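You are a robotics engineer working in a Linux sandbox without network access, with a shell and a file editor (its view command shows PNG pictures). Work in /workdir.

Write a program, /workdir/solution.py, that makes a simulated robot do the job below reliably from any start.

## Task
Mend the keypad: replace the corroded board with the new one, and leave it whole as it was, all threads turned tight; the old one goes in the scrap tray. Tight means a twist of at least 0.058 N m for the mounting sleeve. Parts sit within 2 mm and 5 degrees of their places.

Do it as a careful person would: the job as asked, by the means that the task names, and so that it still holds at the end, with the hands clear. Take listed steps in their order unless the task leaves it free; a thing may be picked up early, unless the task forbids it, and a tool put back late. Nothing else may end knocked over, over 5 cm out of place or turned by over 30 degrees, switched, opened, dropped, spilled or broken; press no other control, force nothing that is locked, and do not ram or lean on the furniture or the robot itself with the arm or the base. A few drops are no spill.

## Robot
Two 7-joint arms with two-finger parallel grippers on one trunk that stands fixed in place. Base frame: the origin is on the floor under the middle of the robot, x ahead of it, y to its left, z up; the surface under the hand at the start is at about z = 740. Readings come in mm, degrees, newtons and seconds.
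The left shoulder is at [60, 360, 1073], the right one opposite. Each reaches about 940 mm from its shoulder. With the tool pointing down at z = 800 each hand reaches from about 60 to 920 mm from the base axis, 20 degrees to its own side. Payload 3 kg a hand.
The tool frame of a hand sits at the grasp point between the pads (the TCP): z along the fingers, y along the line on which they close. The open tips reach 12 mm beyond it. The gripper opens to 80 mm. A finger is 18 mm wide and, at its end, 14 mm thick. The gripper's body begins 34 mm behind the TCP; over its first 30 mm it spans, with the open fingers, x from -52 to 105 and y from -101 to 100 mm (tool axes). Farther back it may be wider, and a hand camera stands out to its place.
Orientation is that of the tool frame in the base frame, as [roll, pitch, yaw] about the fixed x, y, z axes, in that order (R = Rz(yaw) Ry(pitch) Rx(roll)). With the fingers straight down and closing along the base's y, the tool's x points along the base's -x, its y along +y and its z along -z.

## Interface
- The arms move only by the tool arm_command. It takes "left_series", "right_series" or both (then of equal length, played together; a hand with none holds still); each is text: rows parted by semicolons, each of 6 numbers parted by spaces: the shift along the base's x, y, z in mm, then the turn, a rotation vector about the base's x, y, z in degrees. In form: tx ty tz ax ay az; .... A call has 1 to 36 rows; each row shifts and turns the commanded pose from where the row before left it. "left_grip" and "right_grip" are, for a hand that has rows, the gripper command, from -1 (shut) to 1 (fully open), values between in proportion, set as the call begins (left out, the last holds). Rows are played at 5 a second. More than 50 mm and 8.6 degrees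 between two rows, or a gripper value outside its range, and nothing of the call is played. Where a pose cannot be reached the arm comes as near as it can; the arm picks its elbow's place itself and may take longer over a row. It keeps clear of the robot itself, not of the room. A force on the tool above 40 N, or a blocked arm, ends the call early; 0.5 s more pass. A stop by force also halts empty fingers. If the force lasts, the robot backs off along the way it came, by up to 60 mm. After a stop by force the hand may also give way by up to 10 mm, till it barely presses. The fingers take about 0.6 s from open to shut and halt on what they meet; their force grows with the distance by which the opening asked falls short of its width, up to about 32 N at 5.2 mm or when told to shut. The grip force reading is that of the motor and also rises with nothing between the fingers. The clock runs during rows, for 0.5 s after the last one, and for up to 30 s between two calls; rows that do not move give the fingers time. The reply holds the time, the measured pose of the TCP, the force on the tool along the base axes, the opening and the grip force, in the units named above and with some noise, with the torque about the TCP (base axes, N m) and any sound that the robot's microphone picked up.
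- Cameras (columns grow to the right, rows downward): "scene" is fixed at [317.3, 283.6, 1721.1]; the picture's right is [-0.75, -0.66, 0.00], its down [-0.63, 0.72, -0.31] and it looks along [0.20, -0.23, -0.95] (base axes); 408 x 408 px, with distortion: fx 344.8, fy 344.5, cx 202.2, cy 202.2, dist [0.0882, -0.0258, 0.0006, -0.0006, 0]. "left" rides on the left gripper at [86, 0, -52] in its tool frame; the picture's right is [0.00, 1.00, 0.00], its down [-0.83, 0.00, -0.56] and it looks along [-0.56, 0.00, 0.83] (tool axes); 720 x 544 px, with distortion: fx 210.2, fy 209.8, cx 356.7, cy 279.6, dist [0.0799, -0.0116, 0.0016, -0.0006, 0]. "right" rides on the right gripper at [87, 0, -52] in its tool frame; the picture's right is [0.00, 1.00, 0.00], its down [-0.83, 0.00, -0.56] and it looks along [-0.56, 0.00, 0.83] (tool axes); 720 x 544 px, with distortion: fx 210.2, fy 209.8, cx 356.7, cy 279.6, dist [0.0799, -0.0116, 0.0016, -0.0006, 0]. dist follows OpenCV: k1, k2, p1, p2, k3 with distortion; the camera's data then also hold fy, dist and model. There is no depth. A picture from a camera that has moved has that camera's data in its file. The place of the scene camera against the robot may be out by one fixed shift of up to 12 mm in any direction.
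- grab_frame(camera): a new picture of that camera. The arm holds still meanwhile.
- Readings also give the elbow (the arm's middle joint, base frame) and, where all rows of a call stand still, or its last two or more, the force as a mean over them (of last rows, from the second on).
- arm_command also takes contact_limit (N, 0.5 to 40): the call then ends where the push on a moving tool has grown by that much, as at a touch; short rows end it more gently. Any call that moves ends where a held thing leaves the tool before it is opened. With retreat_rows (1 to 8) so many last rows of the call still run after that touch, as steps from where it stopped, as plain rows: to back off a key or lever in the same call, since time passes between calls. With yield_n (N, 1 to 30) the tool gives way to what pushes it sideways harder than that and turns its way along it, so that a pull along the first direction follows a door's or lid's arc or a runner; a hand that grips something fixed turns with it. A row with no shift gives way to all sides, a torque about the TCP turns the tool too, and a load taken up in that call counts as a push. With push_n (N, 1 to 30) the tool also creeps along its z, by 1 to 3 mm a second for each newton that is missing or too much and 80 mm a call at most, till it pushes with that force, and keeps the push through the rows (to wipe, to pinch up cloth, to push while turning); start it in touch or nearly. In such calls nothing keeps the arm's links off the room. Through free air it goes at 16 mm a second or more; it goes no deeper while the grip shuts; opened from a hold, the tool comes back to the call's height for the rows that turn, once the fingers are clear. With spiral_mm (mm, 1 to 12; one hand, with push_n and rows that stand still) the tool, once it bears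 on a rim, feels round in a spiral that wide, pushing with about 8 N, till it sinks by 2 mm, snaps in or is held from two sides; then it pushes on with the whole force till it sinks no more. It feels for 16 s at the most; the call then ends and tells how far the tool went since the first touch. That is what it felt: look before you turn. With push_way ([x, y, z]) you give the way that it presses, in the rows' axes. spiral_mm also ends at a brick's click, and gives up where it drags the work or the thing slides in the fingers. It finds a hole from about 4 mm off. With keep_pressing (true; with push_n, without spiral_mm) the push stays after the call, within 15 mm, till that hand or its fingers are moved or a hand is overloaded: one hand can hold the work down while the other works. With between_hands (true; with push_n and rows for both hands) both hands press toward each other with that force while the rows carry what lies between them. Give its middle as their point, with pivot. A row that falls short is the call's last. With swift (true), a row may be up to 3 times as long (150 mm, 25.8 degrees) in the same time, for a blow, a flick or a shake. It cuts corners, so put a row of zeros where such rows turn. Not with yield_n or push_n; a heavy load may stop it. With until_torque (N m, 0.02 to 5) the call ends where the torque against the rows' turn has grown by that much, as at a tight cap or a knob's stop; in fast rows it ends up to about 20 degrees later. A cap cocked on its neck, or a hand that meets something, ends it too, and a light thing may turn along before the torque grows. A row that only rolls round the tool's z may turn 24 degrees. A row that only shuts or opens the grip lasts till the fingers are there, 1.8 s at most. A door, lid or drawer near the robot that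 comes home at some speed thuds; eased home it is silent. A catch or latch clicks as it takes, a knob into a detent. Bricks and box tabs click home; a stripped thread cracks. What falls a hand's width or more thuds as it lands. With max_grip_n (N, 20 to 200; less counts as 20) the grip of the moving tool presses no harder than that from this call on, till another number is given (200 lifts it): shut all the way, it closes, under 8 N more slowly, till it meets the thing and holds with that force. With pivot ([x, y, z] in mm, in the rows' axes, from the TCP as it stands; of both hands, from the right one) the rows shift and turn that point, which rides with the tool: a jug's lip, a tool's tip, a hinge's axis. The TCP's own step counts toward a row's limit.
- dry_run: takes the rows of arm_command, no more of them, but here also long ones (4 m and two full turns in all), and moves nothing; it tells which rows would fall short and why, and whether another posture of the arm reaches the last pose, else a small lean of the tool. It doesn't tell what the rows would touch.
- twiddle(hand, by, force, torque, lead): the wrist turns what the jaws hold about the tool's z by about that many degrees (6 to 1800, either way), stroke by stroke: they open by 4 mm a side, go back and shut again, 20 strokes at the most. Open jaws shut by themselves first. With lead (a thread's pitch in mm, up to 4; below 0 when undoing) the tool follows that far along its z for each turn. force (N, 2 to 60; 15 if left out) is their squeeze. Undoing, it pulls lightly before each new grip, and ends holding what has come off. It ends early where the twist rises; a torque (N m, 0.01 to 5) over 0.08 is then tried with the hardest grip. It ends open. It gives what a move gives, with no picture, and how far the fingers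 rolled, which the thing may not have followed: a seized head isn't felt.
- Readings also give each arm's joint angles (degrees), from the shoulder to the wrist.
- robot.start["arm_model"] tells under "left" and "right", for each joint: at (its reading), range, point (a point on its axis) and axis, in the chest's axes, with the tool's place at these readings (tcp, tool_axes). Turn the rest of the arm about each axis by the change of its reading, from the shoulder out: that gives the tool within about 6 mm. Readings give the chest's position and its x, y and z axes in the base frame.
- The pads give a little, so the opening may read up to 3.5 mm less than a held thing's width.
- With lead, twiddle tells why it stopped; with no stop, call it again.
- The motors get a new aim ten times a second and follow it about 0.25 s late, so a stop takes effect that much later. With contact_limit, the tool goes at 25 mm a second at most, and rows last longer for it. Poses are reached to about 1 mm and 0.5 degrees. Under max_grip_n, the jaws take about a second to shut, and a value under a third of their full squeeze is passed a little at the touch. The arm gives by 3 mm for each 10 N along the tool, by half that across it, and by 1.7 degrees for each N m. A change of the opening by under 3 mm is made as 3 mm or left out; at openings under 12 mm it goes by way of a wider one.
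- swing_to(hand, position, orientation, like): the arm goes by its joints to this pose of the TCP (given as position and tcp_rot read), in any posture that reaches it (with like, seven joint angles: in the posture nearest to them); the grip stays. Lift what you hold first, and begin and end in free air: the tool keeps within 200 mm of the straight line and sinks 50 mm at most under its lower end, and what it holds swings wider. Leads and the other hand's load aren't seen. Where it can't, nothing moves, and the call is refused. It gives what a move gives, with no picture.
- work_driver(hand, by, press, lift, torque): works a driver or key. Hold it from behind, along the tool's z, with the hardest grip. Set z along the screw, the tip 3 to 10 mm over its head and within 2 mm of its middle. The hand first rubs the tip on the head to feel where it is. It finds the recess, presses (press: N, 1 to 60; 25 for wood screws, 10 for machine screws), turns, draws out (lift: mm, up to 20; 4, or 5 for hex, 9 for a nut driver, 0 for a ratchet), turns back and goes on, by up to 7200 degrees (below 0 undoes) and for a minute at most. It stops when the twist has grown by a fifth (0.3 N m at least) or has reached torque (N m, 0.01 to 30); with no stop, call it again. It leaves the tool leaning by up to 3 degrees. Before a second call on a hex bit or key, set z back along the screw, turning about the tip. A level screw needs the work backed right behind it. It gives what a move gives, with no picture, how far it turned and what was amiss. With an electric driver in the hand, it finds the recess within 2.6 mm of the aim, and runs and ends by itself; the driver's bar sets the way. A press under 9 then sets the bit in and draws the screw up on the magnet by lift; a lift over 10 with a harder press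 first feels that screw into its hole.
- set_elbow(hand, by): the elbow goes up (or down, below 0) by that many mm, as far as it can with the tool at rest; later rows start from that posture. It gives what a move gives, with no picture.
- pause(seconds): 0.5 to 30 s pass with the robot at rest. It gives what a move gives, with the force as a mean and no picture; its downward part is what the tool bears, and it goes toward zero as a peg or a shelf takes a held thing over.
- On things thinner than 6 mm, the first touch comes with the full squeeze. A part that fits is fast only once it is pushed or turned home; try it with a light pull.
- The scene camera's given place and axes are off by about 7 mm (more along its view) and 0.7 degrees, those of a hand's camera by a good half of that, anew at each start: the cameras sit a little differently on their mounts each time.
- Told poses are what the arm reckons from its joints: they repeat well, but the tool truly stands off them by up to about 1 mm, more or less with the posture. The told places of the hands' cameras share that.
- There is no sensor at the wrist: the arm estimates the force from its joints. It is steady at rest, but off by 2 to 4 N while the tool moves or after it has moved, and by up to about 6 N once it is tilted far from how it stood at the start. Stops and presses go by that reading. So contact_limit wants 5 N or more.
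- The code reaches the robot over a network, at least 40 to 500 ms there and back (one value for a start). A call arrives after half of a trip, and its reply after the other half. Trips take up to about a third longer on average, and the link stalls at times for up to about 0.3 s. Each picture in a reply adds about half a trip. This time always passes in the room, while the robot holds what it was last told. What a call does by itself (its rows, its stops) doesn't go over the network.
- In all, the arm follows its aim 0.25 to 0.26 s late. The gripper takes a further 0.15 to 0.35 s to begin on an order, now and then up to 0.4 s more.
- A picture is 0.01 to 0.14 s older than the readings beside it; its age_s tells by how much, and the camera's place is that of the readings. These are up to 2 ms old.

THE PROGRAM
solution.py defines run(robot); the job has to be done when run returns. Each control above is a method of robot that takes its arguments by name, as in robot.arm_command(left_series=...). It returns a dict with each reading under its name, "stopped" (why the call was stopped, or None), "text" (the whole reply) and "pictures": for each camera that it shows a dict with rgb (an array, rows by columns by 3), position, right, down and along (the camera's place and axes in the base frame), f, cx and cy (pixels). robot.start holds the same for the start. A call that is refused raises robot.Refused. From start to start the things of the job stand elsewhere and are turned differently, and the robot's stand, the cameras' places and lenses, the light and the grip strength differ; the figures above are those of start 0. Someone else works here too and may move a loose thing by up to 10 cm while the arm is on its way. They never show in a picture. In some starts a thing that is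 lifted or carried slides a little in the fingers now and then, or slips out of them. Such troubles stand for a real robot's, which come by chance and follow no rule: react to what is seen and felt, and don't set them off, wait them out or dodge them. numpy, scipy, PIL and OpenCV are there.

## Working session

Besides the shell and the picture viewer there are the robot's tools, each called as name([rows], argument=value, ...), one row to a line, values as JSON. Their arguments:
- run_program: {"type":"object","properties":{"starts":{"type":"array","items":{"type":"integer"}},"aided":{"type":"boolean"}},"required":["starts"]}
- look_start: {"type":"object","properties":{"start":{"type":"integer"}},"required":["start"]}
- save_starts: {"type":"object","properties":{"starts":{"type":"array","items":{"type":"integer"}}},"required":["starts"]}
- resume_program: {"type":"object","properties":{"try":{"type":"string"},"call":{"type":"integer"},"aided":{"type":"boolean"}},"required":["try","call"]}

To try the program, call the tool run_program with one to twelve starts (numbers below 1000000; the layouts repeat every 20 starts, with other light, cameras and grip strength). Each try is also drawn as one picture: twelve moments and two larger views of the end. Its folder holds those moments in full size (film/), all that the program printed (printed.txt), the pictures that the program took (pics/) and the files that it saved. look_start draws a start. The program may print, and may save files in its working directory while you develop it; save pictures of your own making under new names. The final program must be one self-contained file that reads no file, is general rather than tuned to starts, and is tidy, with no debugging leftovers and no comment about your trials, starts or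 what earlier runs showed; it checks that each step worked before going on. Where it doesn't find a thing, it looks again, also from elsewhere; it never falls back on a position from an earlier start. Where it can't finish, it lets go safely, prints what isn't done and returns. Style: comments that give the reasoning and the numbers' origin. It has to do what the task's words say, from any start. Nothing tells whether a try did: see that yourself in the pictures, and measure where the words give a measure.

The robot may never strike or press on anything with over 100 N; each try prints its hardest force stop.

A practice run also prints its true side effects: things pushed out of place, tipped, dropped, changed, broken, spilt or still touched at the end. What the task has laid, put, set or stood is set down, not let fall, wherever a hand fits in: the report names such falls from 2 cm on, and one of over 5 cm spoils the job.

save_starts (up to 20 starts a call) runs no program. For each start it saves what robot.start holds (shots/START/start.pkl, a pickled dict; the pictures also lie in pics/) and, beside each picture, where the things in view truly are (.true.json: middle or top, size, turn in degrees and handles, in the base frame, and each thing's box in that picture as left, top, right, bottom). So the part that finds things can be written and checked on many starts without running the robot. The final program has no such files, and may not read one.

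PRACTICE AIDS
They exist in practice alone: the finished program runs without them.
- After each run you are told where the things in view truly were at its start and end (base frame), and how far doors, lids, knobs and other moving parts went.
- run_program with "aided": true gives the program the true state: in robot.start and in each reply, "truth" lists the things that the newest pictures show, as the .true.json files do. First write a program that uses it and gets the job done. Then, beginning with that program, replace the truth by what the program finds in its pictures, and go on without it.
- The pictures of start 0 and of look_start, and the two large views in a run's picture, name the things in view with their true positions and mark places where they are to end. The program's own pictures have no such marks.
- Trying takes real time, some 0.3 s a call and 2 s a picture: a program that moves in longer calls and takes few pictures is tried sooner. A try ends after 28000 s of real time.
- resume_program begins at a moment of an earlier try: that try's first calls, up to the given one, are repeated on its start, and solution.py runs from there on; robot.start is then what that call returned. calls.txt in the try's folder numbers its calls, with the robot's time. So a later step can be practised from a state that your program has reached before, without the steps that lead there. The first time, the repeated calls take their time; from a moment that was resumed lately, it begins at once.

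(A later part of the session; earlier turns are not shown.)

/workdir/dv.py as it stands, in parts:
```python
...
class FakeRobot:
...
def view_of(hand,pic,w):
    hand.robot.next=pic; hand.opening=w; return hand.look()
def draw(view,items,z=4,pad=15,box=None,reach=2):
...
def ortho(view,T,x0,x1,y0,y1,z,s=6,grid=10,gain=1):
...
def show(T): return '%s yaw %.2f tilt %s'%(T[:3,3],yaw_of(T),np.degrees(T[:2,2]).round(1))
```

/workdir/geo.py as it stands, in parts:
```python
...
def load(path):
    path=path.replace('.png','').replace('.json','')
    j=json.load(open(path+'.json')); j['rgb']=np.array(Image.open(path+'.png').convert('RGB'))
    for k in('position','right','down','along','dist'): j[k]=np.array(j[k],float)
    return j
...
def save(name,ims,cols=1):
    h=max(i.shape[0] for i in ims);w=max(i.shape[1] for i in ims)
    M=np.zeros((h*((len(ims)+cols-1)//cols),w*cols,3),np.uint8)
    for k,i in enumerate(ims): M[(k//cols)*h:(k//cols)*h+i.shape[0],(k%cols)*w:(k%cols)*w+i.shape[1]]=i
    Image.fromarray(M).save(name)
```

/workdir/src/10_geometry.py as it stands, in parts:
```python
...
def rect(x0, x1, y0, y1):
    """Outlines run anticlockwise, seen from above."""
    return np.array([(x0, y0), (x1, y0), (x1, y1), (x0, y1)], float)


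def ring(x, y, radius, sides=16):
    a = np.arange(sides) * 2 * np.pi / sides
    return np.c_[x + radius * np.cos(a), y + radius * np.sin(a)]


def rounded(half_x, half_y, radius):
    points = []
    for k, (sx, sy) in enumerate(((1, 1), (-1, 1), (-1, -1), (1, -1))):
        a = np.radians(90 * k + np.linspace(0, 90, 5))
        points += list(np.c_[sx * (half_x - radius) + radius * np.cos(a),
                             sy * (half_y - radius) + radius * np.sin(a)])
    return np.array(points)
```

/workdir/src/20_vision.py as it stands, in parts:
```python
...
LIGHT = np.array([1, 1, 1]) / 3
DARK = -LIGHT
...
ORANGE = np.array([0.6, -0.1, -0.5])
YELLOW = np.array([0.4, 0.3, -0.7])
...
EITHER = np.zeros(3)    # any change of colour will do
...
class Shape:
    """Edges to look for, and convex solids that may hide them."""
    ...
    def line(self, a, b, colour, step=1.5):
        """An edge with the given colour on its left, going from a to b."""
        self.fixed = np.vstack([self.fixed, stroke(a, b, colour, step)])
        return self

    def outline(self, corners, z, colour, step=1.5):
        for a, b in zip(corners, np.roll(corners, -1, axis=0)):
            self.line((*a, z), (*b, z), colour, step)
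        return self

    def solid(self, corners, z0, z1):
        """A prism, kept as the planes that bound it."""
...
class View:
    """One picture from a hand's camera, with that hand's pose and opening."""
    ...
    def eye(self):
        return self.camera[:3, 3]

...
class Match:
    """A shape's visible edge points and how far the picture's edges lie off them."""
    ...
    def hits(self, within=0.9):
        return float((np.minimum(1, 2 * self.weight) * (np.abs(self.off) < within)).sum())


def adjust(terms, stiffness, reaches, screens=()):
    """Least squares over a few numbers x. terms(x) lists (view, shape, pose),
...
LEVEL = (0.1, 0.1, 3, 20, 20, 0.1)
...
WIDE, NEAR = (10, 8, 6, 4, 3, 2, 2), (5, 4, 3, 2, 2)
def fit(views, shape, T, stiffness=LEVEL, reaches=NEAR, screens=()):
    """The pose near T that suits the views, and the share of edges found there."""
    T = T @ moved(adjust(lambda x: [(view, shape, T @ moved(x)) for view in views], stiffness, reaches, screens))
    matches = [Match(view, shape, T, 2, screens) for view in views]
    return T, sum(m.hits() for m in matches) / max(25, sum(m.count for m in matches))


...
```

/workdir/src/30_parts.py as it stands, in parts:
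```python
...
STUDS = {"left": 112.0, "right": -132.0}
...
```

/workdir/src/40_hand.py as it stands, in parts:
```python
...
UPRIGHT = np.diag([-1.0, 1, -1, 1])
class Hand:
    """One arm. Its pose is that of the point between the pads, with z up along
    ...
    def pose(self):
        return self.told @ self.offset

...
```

```bash
cd /workdir && sed -n '8,22p' runs/008_start6/log.txt | cut -c1-150; tail -n +23 runs/008_start6/log.txt | grep -v 'T returned\|T panel\|-131.0\|-132.0\|look\|settle' | sed "s/; the commanded pose is now the measured one//" | cut -c1-330
```

```text
5 look 2 prepare l
panel [594.84   0.31 740.27] y0.17 t[-0.  0.] 0.9703221183106572
6 t6 move<prepare l r6  [514.3, 111.5, 900.4] y0.0 w 80.2 g 0.0 F [-0.8, 0.6, -1.0] M [-0.08, -0.02, -0.02] 
7 t10 move<prepare l r16 {'left_grip': 1.0} [595.0, 113.7, 839.9] y-119.8 w 80.2 g 0.2 F [0.3, 0.4, -2.5] M [-0.01, -0.11, -0.02] 
8 look 3 prepare l
9 t13 move<prepare l r12 {'left_grip': 0.25} [594.4, 111.8, 839.3] y-29.8 w 50.2 g 0.1 F [0.6, 2.0, -3.7] M [-0.3, -0.05, 0.09] 
10 look 4 prepare l
11 t16 move<prepare l r12 {'left_grip': -0.35} [594.6, 112.7, 840.4] y60.4 w 25.8 g 0.0 F [-0.3, 1.1, -2.0] M [0.06, -0.06, -0.02] 
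12 look 5 prepare l
cal [595.17   1.01 739.76] y0.10 t[-0.  0.] [0.9  0.34]
  single [595.29   1.15 739.87] y0.15 t[-0. -0.] 0.8479214232218893
  single [595.17   0.71 739.74] y0.09 t[-0. -0.] 0.8649161048113981
  single [595.27   1.25 739.63] y0.14 t[-0.  0.] 0.8705667819791627
13 t19 move l r8 {'left_grip': -0.4} [594.0, 112.4, 819.8] y-0.2 w 23.2 g 0.1 F [0.6, 0.8, -1.6] M [-0.1, -0.03, -0.05] 
14 t22 move<grab l r15 {'left_grip': -0.4} [595.1, 113.3, 789.6] y-119.8 w 23.2 g 0.1 F [1.3, 0.3, -2.2] M [0.1, 0.1, 0.06] 
19 t26 grip<grab l r1 {'left_grip': -1.0} [595.1, 113.7, 790.1] y-120.1 w 14.1 g 37.0 F [2.3, 0.6, -0.6] M [-0.19, 0.13, -0.01] 
20 t29 roll l r9  [594.5, 111.4, 790.3] y60.3 w 13.7 g 37.0 F [-2.3, -2.7, -2.8] M [0.35, 0.03, -0.08] 
21 t31 grip l r1 {'left_grip': -0.4} [594.6, 111.4, 790.3] y61.1 w 23.9 g 0.1 F [-1.4, 0.3, -2.8] M [0.02, -0.24, -0.06] 
22 t33 roll l r9  [595.4, 114.2, 790.7] y-120.3 w 23.9 g 0.0 F [0.4, 1.4, -1.7] M [-0.04, 0.01, 0.0] 
    T mounting sleeve [595.0, 113.0, 785.0] 91.0 0
24 t34 move<grab l r1 {'left_grip': -0.4} [595.2, 114.0, 790.5] y-119.6 w 23.9 g 0.0 F [0.8, 1.3, -2.0] M [0.0, 0.11, 0.07] 
29 t38 grip<grab l r1 {'left_grip': -1.0} [594.7, 113.5, 791.5] y-120.1 w 13.7 g 36.6 F [3.0, -1.7, -2.2] M [-0.05, 0.08, 0.03] 
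30 t41 roll l r9  [594.1, 111.5, 792.0] y60.5 w 13.7 g 37.4 F [-0.8, -3.1, -2.1] M [-0.1, 0.14, -0.16] 
31 t42 grip l r1 {'left_grip': -0.4} [594.5, 112.8, 792.1] y60.0 w 23.9 g 0.0 F [0.1, 1.0, -2.2] M [-0.07, -0.01, 0.0] 
32 t44 roll l r9  [594.0, 113.9, 792.0] y-120.1 w 23.9 g 0.1 F [1.1, 0.6, -1.5] M [-0.04, 0.12, -0.09] 
33 t45 move<grab l r1 {'left_grip': -0.4} [595.7, 114.9, 790.7] y-119.6 w 23.9 g 0.0 F [-0.4, -0.2, -1.9] M [0.01, -0.12, -0.04] 
38 t49 grip<grab l r1 {'left_grip': -1.0} [595.0, 113.8, 791.0] y-119.7 w 13.7 g 36.8 F [0.2, 2.1, -0.9] M [-0.14, 0.09, -0.03] 
39 t51 roll l r9  [594.4, 111.8, 791.4] y59.9 w 13.7 g 36.8 F [0.8, 1.6, -3.0] M [0.02, 0.18, -0.01] 
40 t53 grip l r1 {'left_grip': -0.4} [594.5, 111.8, 792.4] y60.0 w 23.9 g 0.0 F [0.7, 3.0, -2.9] M [-0.28, 0.02, 0.0] 
41 t55 roll l r9  [594.8, 113.8, 792.6] y-120.3 w 23.9 g 0.0 F [0.5, 1.3, -2.3] M [0.02, 0.0, 0.06] 
42 t56 move<grab l r1 {'left_grip': -0.4} [595.2, 113.9, 791.2] y-119.4 w 23.9 g 0.1 F [0.2, 2.5, -3.0] M [-0.24, -0.03, -0.09] 
47 t60 grip<grab l r1 {'left_grip': -1.0} [595.5, 114.2, 791.2] y-119.9 w 13.7 g 37.1 F [0.1, 2.0, -2.5] M [-0.09, -0.04, -0.06] 
48 t62 roll l r9  [594.1, 111.0, 791.6] y60.4 w 13.7 g 36.5 F [-1.9, -2.8, -3.1] M [0.23, 0.02, -0.1] 
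49 t64 grip l r1 {'left_grip': -0.4} [594.2, 110.9, 791.7] y60.6 w 23.9 g 0.0 F [1.4, 1.3, -3.1] M [-0.06, 0.2, -0.05] 
50 t66 roll l r9  [595.3, 114.9, 792.0] y-120.2 w 23.9 g 0.1 F [0.1, 1.6, -1.6] M [-0.11, -0.04, -0.07] 
51 t67 move<grab l r1 {'left_grip': -0.4} [594.7, 113.1, 791.6] y-119.5 w 23.9 g 0.0 F [0.4, 1.4, -1.9] M [-0.06, -0.02, 0.04] 
56 t71 grip<grab l r1 {'left_grip': -1.0} [595.2, 114.0, 791.6] y-120.1 w 14.1 g 37.2 F [0.6, 1.3, -2.5] M [0.01, 0.13, 0.07] 
57 t73 roll l r9  [594.6, 111.6, 791.8] y60.5 w 13.7 g 37.5 F [0.5, -1.2, -1.6] M [0.21, 0.24, -0.04] 
58 t74 grip l r1 {'left_grip': -0.4} [595.3, 111.6, 793.0] y59.9 w 23.9 g 0.1 F [0.8, 1.1, -1.8] M [-0.11, -0.03, -0.12] 
59 t77 roll l r9  [595.4, 113.7, 792.6] y-120.3 w 23.9 g 0.1 F [0.4, 1.3, -0.9] M [-0.18, -0.06, -0.01] 
    T mounting sleeve [595.0, 113.0, 787.0] 90.0 0
61 t78 move<grab l r1 {'left_grip': -0.4} [594.4, 113.9, 792.1] y-119.7 w 23.9 g 0.1 F [1.6, -0.1, -0.9] M [0.13, 0.07, -0.08] 
66 t82 grip<grab l r1 {'left_grip': -1.0} [595.8, 114.0, 792.6] y-120.1 w 13.7 g 37.1 F [2.4, 0.4, -0.2] M [0.06, 0.11, 0.05] 
67 t84 roll l r9  [594.8, 111.7, 793.4] y60.2 w 13.7 g 36.6 F [-0.5, -1.7, -1.4] M [0.0, 0.09, 0.01] 
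68 t85 grip l r1 {'left_grip': -0.4} [595.6, 112.7, 793.7] y60.1 w 23.9 g 0.1 F [1.2, -0.1, -1.6] M [0.09, 0.07, -0.03] 
69 t88 roll l r9  [595.9, 114.2, 793.0] y-120.6 w 23.9 g 0.0 F [0.3, 1.8, -2.3] M [-0.09, 0.14, 0.05] 
    T mounting sleeve [595.0, 113.0, 787.0] -88.0 0
71 t88 move<grab l r1 {'left_grip': -0.4} [594.3, 113.1, 792.7] y-119.4 w 23.9 g 0.1 F [1.9, 1.6, -1.7] M [-0.02, 0.19, -0.02] 
74 t91 grip<grab l r1 {'left_grip': -1.0} [595.2, 114.1, 793.3] y-119.8 w 14.1 g 37.4 F [0.4, 1.0, -2.7] M [-0.01, 0.08, -0.12] 
75 t93 roll l r9  [595.0, 111.7, 794.1] y60.2 w 14.1 g 36.6 F [-1.7, -0.7, -2.5] M [-0.14, 0.08, -0.02] 
    T mounting sleeve [596.0, 113.0, 789.0] 90.0 0
77 t95 roll l r3  [595.7, 113.0, 794.3] y120.4 w 13.7 g 36.6 F [0.1, 0.2, -2.9] M [0.09, 0.1, -0.09] 
78 t95 move l r1  [595.8, 113.0, 795.0] y120.1 w 13.7 g 37.3 F [0.0, 0.3, -2.1] M [0.07, 0.1, -0.07] 
79 t96 move l r1  [595.9, 112.7, 796.1] y120.0 w 13.7 g 37.4 F [-0.1, 0.6, -2.2] M [0.01, -0.1, -0.05] 
80 t97 move l r1  [596.0, 112.6, 798.0] y120.5 w 13.7 g 37.0 F [1.1, 0.9, -1.8] M [-0.04, 0.13, -0.04] 
    T mounting sleeve [596.0, 112.0, 793.0] 151.0 0
82 t98 move l r3  [595.4, 112.9, 810.8] y120.5 w 13.7 g 36.8 F [2.5, 1.3, -2.5] M [0.01, 0.22, -0.14] 
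83 t100 roll l r6  [594.3, 113.4, 810.9] y1.1 w 13.7 g 37.1 F [-1.5, 0.9, -2.3] M [0.02, -0.13, 0.04] 
    T mounting sleeve [594.0, 113.0, 805.0] 31.0 0
85 t101 move l r1  [593.8, 112.6, 809.0] y0.7 w 13.7 g 37.2 F [0.8, 2.0, -1.1] M [-0.16, 0.0, -0.05] 
90 t106 move l r11 {'contact_limit': 6} [594.7, 112.6, 793.2] y1.1 w 13.7 g 37.1 F [-0.7, 2.4, -0.3] M [-0.04, 0.17, -0.04] ["stopped in row 11 (left hand): the force on the tool changed by as much as was asked; the commanded pose now lies on the row's line, as far along as the tool got"]
offset (0, 0) stop True [ 0.63 -0.05  3.44]
    T mounting sleeve [595.0, 113.0, 788.0] 31.0 0
92 t108 move l r4  [594.0, 112.1, 809.0] y1.1 w 13.7 g 36.7 F [0.1, 2.2, -2.6] M [-0.1, 0.0, -0.08] 
93 t109 move l r1  [594.9, 113.5, 808.7] y1.1 w 13.7 g 37.0 F [0.6, 1.8, -3.3] M [-0.12, 0.02, -0.01] 
98 t114 move l r11 {'contact_limit': 6} [594.8, 112.5, 793.0] y1.1 w 13.7 g 36.8 F [0.6, 0.1, -1.8] M [0.03, 0.0, 0.07] ["stopped in row 11 (left hand): the force on the tool changed by as much as was asked; the commanded pose now lies on the row's line, as far along as the tool got"]
offset (0.7, 0) stop True [ 0.73 -0.15  3.24]
    T mounting sleeve [595.0, 112.0, 787.0] 31.0 0
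100 t116 move l r4  [595.1, 112.4, 809.2] y1.1 w 13.7 g 37.3 F [1.0, 1.0, -2.2] M [0.06, 0.1, -0.07] 
101 t116 move l r1  [592.8, 112.9, 808.0] y1.1 w 13.7 g 37.0 F [1.5, -0.2, -1.9] M [0.16, 0.23, -0.09] 
105 t121 move l r11 {'contact_limit': 6} [594.2, 112.5, 793.0] y1.1 w 13.7 g 36.8 F [0.7, 1.2, -2.5] M [-0.07, 0.05, 0.08] ["stopped in row 11 (left hand): the force on the tool changed by as much as was asked; the commanded pose now lies on the row's line, as far along as the tool got"]
offset (-0.7, 0) stop True [ 0.13 -0.15  3.24]
    T mounting sleeve [594.0, 112.0, 787.0] 31.0 0
107 t123 move l r4  [593.1, 112.3, 808.3] y1.1 w 13.7 g 37.3 F [0.6, 0.2, -2.7] M [0.1, -0.01, -0.13] 
108 t124 move l r1  [594.6, 113.9, 809.4] y1.1 w 13.7 g 37.3 F [0.9, 0.9, -2.9] M [0.03, 0.02, -0.03] 
113 t129 move l r11 {'contact_limit': 6} [594.3, 113.2, 794.8] y1.1 w 13.7 g 36.9 F [-0.9, -1.9, -3.0] M [-0.04, -0.07, -0.04] ["stopped in row 9 (left hand): the force on the tool changed by as much as was asked; the commanded pose now lies on the row's line, as far along as the tool got"]
offset (0, 1.2) stop True [0.23 0.55 5.05]
    T mounting sleeve [595.0, 113.0, 790.0] 31.0 0
115 t130 move l r3  [594.4, 114.2, 810.0] y1.1 w 13.7 g 36.6 F [1.2, 1.4, -1.7] M [0.0, 0.05, -0.1] 
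116 t131 move l r1  [594.0, 111.7, 808.4] y1.1 w 13.7 g 37.7 F [0.0, 1.3, -2.6] M [-0.05, -0.05, 0.03] 
117 t132 move l r11 {'contact_limit': 6} [594.0, 111.8, 803.4] y1.1 w 13.7 g 37.0 F [0.7, 2.2, -1.7] M [-0.07, -0.01, 0.03] ["stopped in row 5 (left hand): the force on the tool changed by as much as was asked; the commanded pose now lies on the row's line, as far along as the tool got"]
offset (0, -1.2) stop True [-0.07 -0.85 13.65]
    T mounting sleeve [594.0, 112.0, 798.0] 31.0 0
119 t134 move l r2  [594.0, 111.6, 809.0] y1.1 w 13.7 g 37.2 F [1.1, 2.4, -3.3] M [-0.12, 0.02, -0.19] 
120 t134 move l r1  [596.1, 112.7, 808.5] y1.1 w 13.7 g 37.3 F [0.1, 2.5, -2.9] M [-0.23, 0.0, -0.1] 
122 t137 move l r11 {'contact_limit': 6} [595.6, 112.9, 803.9] y1.1 w 13.7 g 37.1 F [0.8, 2.2, -1.7] M [-0.09, 0.09, 0.09] ["stopped in row 5 (left hand): the force on the tool changed by as much as was asked; the commanded pose now lies on the row's line, as far along as the tool got"]
offset (2, 0) stop True [ 1.53  0.25 14.15]
    T mounting sleeve [596.0, 113.0, 798.0] 31.0 0
124 t137 move l r1  [595.9, 112.3, 808.5] y1.1 w 13.7 g 37.5 F [1.0, 0.7, -1.9] M [-0.05, 0.15, -0.13] 
125 t138 move l r1  [594.7, 110.2, 808.5] y1.1 w 13.7 g 36.9 F [1.4, 1.0, -1.8] M [0.0, 0.13, 0.01] 
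130 t143 move l r11 {'contact_limit': 6} [594.6, 109.3, 804.6] y1.1 w 13.7 g 36.9 F [-0.1, 1.4, -0.7] M [0.04, 0.02, 0.07] ["stopped in row 5 (left hand): the force on the tool changed by as much as was asked; the commanded pose now lies on the row's line, as far along as the tool got"]
offset (0, -3) stop True [ 0.53 -3.35 14.85]
    T mounting sleeve [595.0, 109.0, 799.0] 31.0 0
132 t144 move l r1  [594.7, 109.1, 808.4] y1.1 w 13.7 g 36.5 F [1.0, 0.3, -2.0] M [0.09, 0.03, -0.08] 
133 t144 move l r1  [596.7, 115.2, 805.8] y1.1 w 13.7 g 37.6 F [0.6, -0.2, -2.9] M [0.08, 0.0, 0.04] 
134 t149  l r10 {'push_n': 6, 'spiral_mm': 4} [594.7, 112.7, 792.8] y1.1 w 13.7 g 36.5 F [2.1, 1.8, -1.8] M [-0.16, 0.21, 0.06] ['the left tool went since the first touch: [-2.2, -2.3, -11.4]', 'stopped in row 10 (left hand): it sank and bears again, or is held from two sides']
spiral [0.63 0.05 3.04]
    T mounting sleeve [595.0, 113.0, 787.0] 31.0 0
136 t150 grip l r1 {'left_grip': -0.4} [594.7, 112.8, 792.8] y1.1 w 23.9 g 0.1 F [2.3, 2.1, -2.0] M [-0.16, 0.23, 0.06] 
    T mounting sleeve [595.0, 113.0, 787.0] 31.0 0
138 t152 move l r2 {'left_grip': -0.25} [595.0, 113.1, 832.7] y1.1 w 29.6 g 0.1 F [0.6, 2.0, -3.3] M [-0.11, -0.02, -0.1] 
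```

```bash
cd /workdir && cat >> dv.py <<'E'
def views_of(run):
    V=pickle.load(open(f'/workdir/runs/{run}/views.pkl','rb'))
    J={f[:-5]:np.array(json.load(open(f))['position']) for f in sorted(glob.glob(f'/workdir/runs/{run}/pics/*.json')) if not f.endswith('true.json') and 'scene' not in f}
    used=set()
    for e in V:
        c=[f for f,p in J.items() if np.abs(p-e['at']).max()<0.06 and f not in used and e['side'] in f.split('/')[-1]]
        e['file']=c[0] if c else None; used.add(e['file'])
    return V
def mk(e):
    v=View(load(e['file']),e['hand'],e['mount'],e['w']); v.info=e; return v
E
cat > t13.py <<'E'
from dv import *
V=views_of('008_start0'); print([(e['n'],e['file'][-9:]) for e in V])
h=Hand(FakeRobot(pickle.load(open('shots/0/start.pkl','rb'))),'right'); h.mount=V[-1]['mount']; h.offset=pose((0.53,-0.26,0))
W=[view_of(h,load(f'runs/006_start0/pics/{k:03d}_right'),80) for k in (70,72,77,82)]
for v in W: print(show(v.hand))
P=pose((644.8,100.7,739.6))
save('pics/a.png',[ortho(v,P,-45,45,-160,160,z,5,gain=1.6) for v,z in ((W[0],19),(W[3],19),(W[1],19))],1)
E
python t13.py; ls runs/006_start0/pics | grep png | tr '\n' ' '
```

```text
[(2, '/002_left'), (4, '004_right'), (5, '/005_left'), (8, '009_right'), (10, '012_right'), (12, '014_right'), (25, '029_right'), (51, '060_right'), (58, '068_right'), (60, '070_right'), (62, '072_right')]
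[646.1   40.35 820.4 ] yaw -0.01 tilt [-0.1  0.1]
[699.41  39.06 829.73] yaw 0.02 tilt [0.  0.1]
[644.47  39.13 819.65] yaw 90.05 tilt [ 0.2 -0.1]
[645.29  40.88 820.74] yaw -90.05 tilt [ 0.2 -0.3]
052_left.png 054_left.png 057_left.png 061_left.png 064_left.png 066_left.png 070_right.png 072_right.png 074_right.png 077_right.png 080_right.png 082_right.png 
```

View /workdir/pics/a.png

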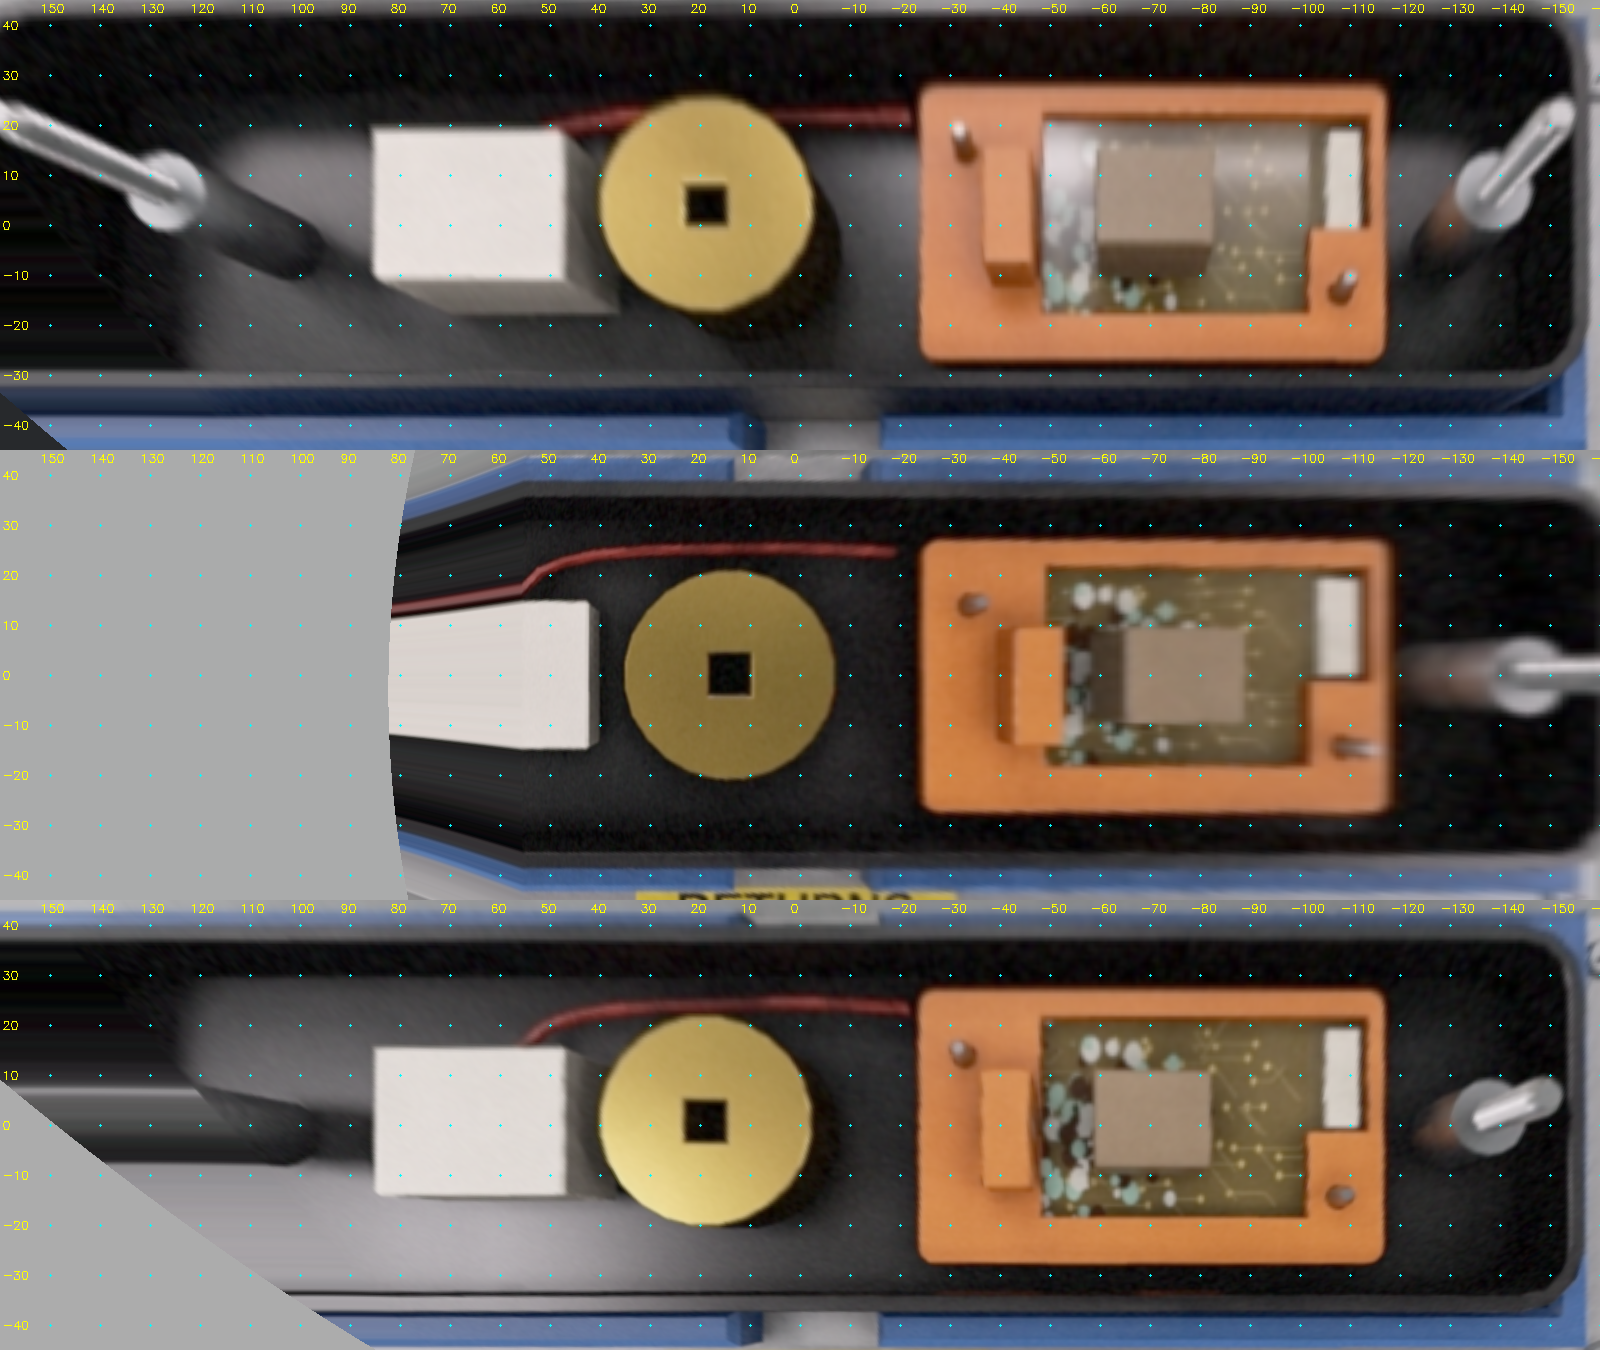

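```bash
cd /workdir && cat > rf.py <<'E'
from dv import *
def refine(VT,parts,screens=(),reaches=(5,4,3,2,2)):
    """parts: (name, shape, centre, free) ; free subset of 'xyzXYs' (X,Y: scale about centre; s: both)"""
    for name,sh,c,free in parts:
        def A(x):
            M=np.eye(4); d=dict(zip(free,x)); c3=np.array([c[0],c[1],0.])
            M[0,0]=1+0.1*(d.get('X',0)+d.get('s',0)); M[1,1]=1+0.1*(d.get('Y',0)+d.get('s',0))
            M[:3,3]=c3-M[:3,:3]@c3+[d.get(k,0) for k in 'xyz']; return M
        def terms(x): return [(v,sh,T@A(x)) for v,T in VT]
        x=adjust(terms,[.3]*len(free),reaches)
        ms=[Match(v,s,T,2) for v,s,T in terms(x)]
        n=sum(m.count for m in ms)
        print('%-14s'%name,{k:round(float(1+0.1*v if k in 'XYs' else v),3) for k,v in zip(free,x)},'n',n,'hit %.2f'%(sum(m.hits() for m in ms)/max(n,1)))
E
cat > t13.py <<'E'
from rf import *
V=views_of('008_start0')
st=pickle.load(open('shots/0/start.pkl','rb'))
h=Hand(FakeRobot(st),'right'); h.mount=V[-1]['mount']; h.offset=pose((0.53,-0.26,0))
W=[view_of(h,load(f'runs/006_start0/pics/{k:03d}_right'),80) for k in (70,72,74,77,80,82)]
l=Hand(FakeRobot(st),'left'); l.mount=UPRIGHT@pickle.load(open('dev/mounts.pkl','rb'))[0,'left']
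W+=[view_of(l,load(f'runs/006_start0/pics/{k:03d}_left'),w) for k,w in ((64,50),(66,50))]
P=pose((644.8,100.7,739.6))
s=Shape().outline(ring(0,15,20,32),24.5,YELLOW,2).outline(rect(-4,4,11,19),24.5,DARK,1).outline(rect(-14,14,43,78),27,LIGHT,2)
s.outline(rounded(27,46,3)+(0,-70),19,ORANGE,2)
for y in STUDS.values(): s.outline(ring(0,y,7),28,LIGHT).solid(ring(0,y,2.6,8),28,44)
VT=[]
for v in W:
    T,q=fit([v],s,P,LEVEL,WIDE); print(show(v.hand),'|',show(T),'%.2f'%q); VT.append((v,T))
O=lambda c,z,col,st=1.5:Shape().outline(c,z,col,st)
win=np.array([(-18,-31),(-1,-31),(-1,-43),(22,-43),(22,22),(-18,22)],float)
refine(VT,[('hub',O(ring(0,15,20,32),24.5,YELLOW),(0,15),'xyzs'),('sq',O(rect(-4,4,11,19),24.5,DARK,1),(0,15),'xyzs'),('box',O(rect(-14,14,43,78),27,LIGHT),(0,60.5),'xyzXY'),
('colR',O(ring(0,-132,7),28,LIGHT),(0,-132),'xyzs'),('colL',O(ring(0,112,7),28,LIGHT),(0,112),'xys'),
('ret',O(rounded(27,46,3)+(0,-70),19,ORANGE),(0,-70),'xyzXY'),('tab',O(rect(-13,9,-47,-38),28,EITHER,1),(-2,-42.5),'xyzXY'),
('can',O(rect(-9,9,-81,-59),27,EITHER,1),(0,-70),'xyzXY'),('conn',O(rect(0,20,-112,-105),18,LIGHT,1),(10,-108.5),'xyz')]+
[('win%d'%k,Shape().line((*(win[k-1]+(0,-70)),19),(*(win[k]+(0,-70)),19),-ORANGE,1),(0,0),'xy') for k in range(6)])
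save('pics/a.png',[draw(v,[(s,T)],z=2,box=(60,60,660,420)) for v,T in VT[:6]],2)
E
python t13.py
```

```text
[646.1   40.35 820.4 ] yaw -0.01 tilt [-0.1  0.1] | [644.59 100.23 740.15] yaw 0.10 tilt [-0.  0.] 0.80
[699.41  39.06 829.73] yaw 0.02 tilt [0.  0.1] | [644.17 100.55 740.42] yaw 0.10 tilt [-0.  0.] 0.83
[646.04  39.92 820.66] yaw 44.81 tilt [-0.2 -0.2] | [644.22 100.46 740.25] yaw 0.01 tilt [-0.  0.] 0.95
[644.47  39.13 819.65] yaw 90.05 tilt [ 0.2 -0.1] | [644.21 100.28 740.16] yaw -0.05 tilt [0. 0.] 0.89
[645.55  39.57 820.27] yaw -44.55 tilt [-0.   0.2] | [644.11 100.53 740.33] yaw 0.41 tilt [-0.  0.] 0.67
[645.29  40.88 820.74] yaw -90.05 tilt [ 0.2 -0.3] | [644.89 100.2  739.94] yaw -0.20 tilt [0. 0.] 0.91
[645.99 212.2  828.92] yaw 0.00 tilt [0.1 0.2] | [645.36  98.82 739.82] yaw 1.19 tilt [-0.  0.] 0.56
[645.01 114.17 830.66] yaw 0.01 tilt [0.1 0.1] | [645.48  99.88 739.91] yaw 0.10 tilt [-0.  0.] 0.51
hub            {'x': 0.157, 'y': -0.022, 'z': -0.09, 's': 1.004} n 500 hit 0.79
sq             {'x': 0.124, 'y': -0.051, 'z': 0.075, 's': 1.041} n 256 hit 0.99
box            {'x': 0.176, 'y': -0.33, 'z': -2.85, 'X': 1.003, 'Y': 1.046} n 543 hit 0.69
colR           {'x': -0.021, 'y': 0.02, 'z': -0.541, 's': 0.991} n 112 hit 0.80
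colL           {'x': -0.047, 'y': -0.466, 's': 0.989} n 64 hit 0.56
ret            {'x': -0.008, 'y': 0.019, 'z': 0.268, 'X': 1.003, 'Y': 1.002} n 1511 hit 0.90
tab            {'x': 0.005, 'y': -0.118, 'z': -0.963, 'X': 0.972, 'Y': 0.952} n 496 hit 0.78
can            {'x': -0.094, 'y': 0.202, 'z': -0.27, 'X': 0.977, 'Y': 0.988} n 640 hit 0.79
conn           {'x': -0.104, 'y': 0.275, 'z': -0.199} n 432 hit 0.74
win0           {'x': 0.032, 'y': -0.003} n 419 hit 0.88
win1           {'x': 0.0, 'y': 0.053} n 130 hit 0.79
win2           {'x': -0.007, 'y': -0.001} n 93 hit 0.87
win3           {'x': 0.0, 'y': 0.068} n 181 hit 0.78
win4           {'x': -0.189, 'y': 0.0} n 520 hit 0.90
win5           {'x': 0.0, 'y': -0.11} n 320 hit 0.44
```

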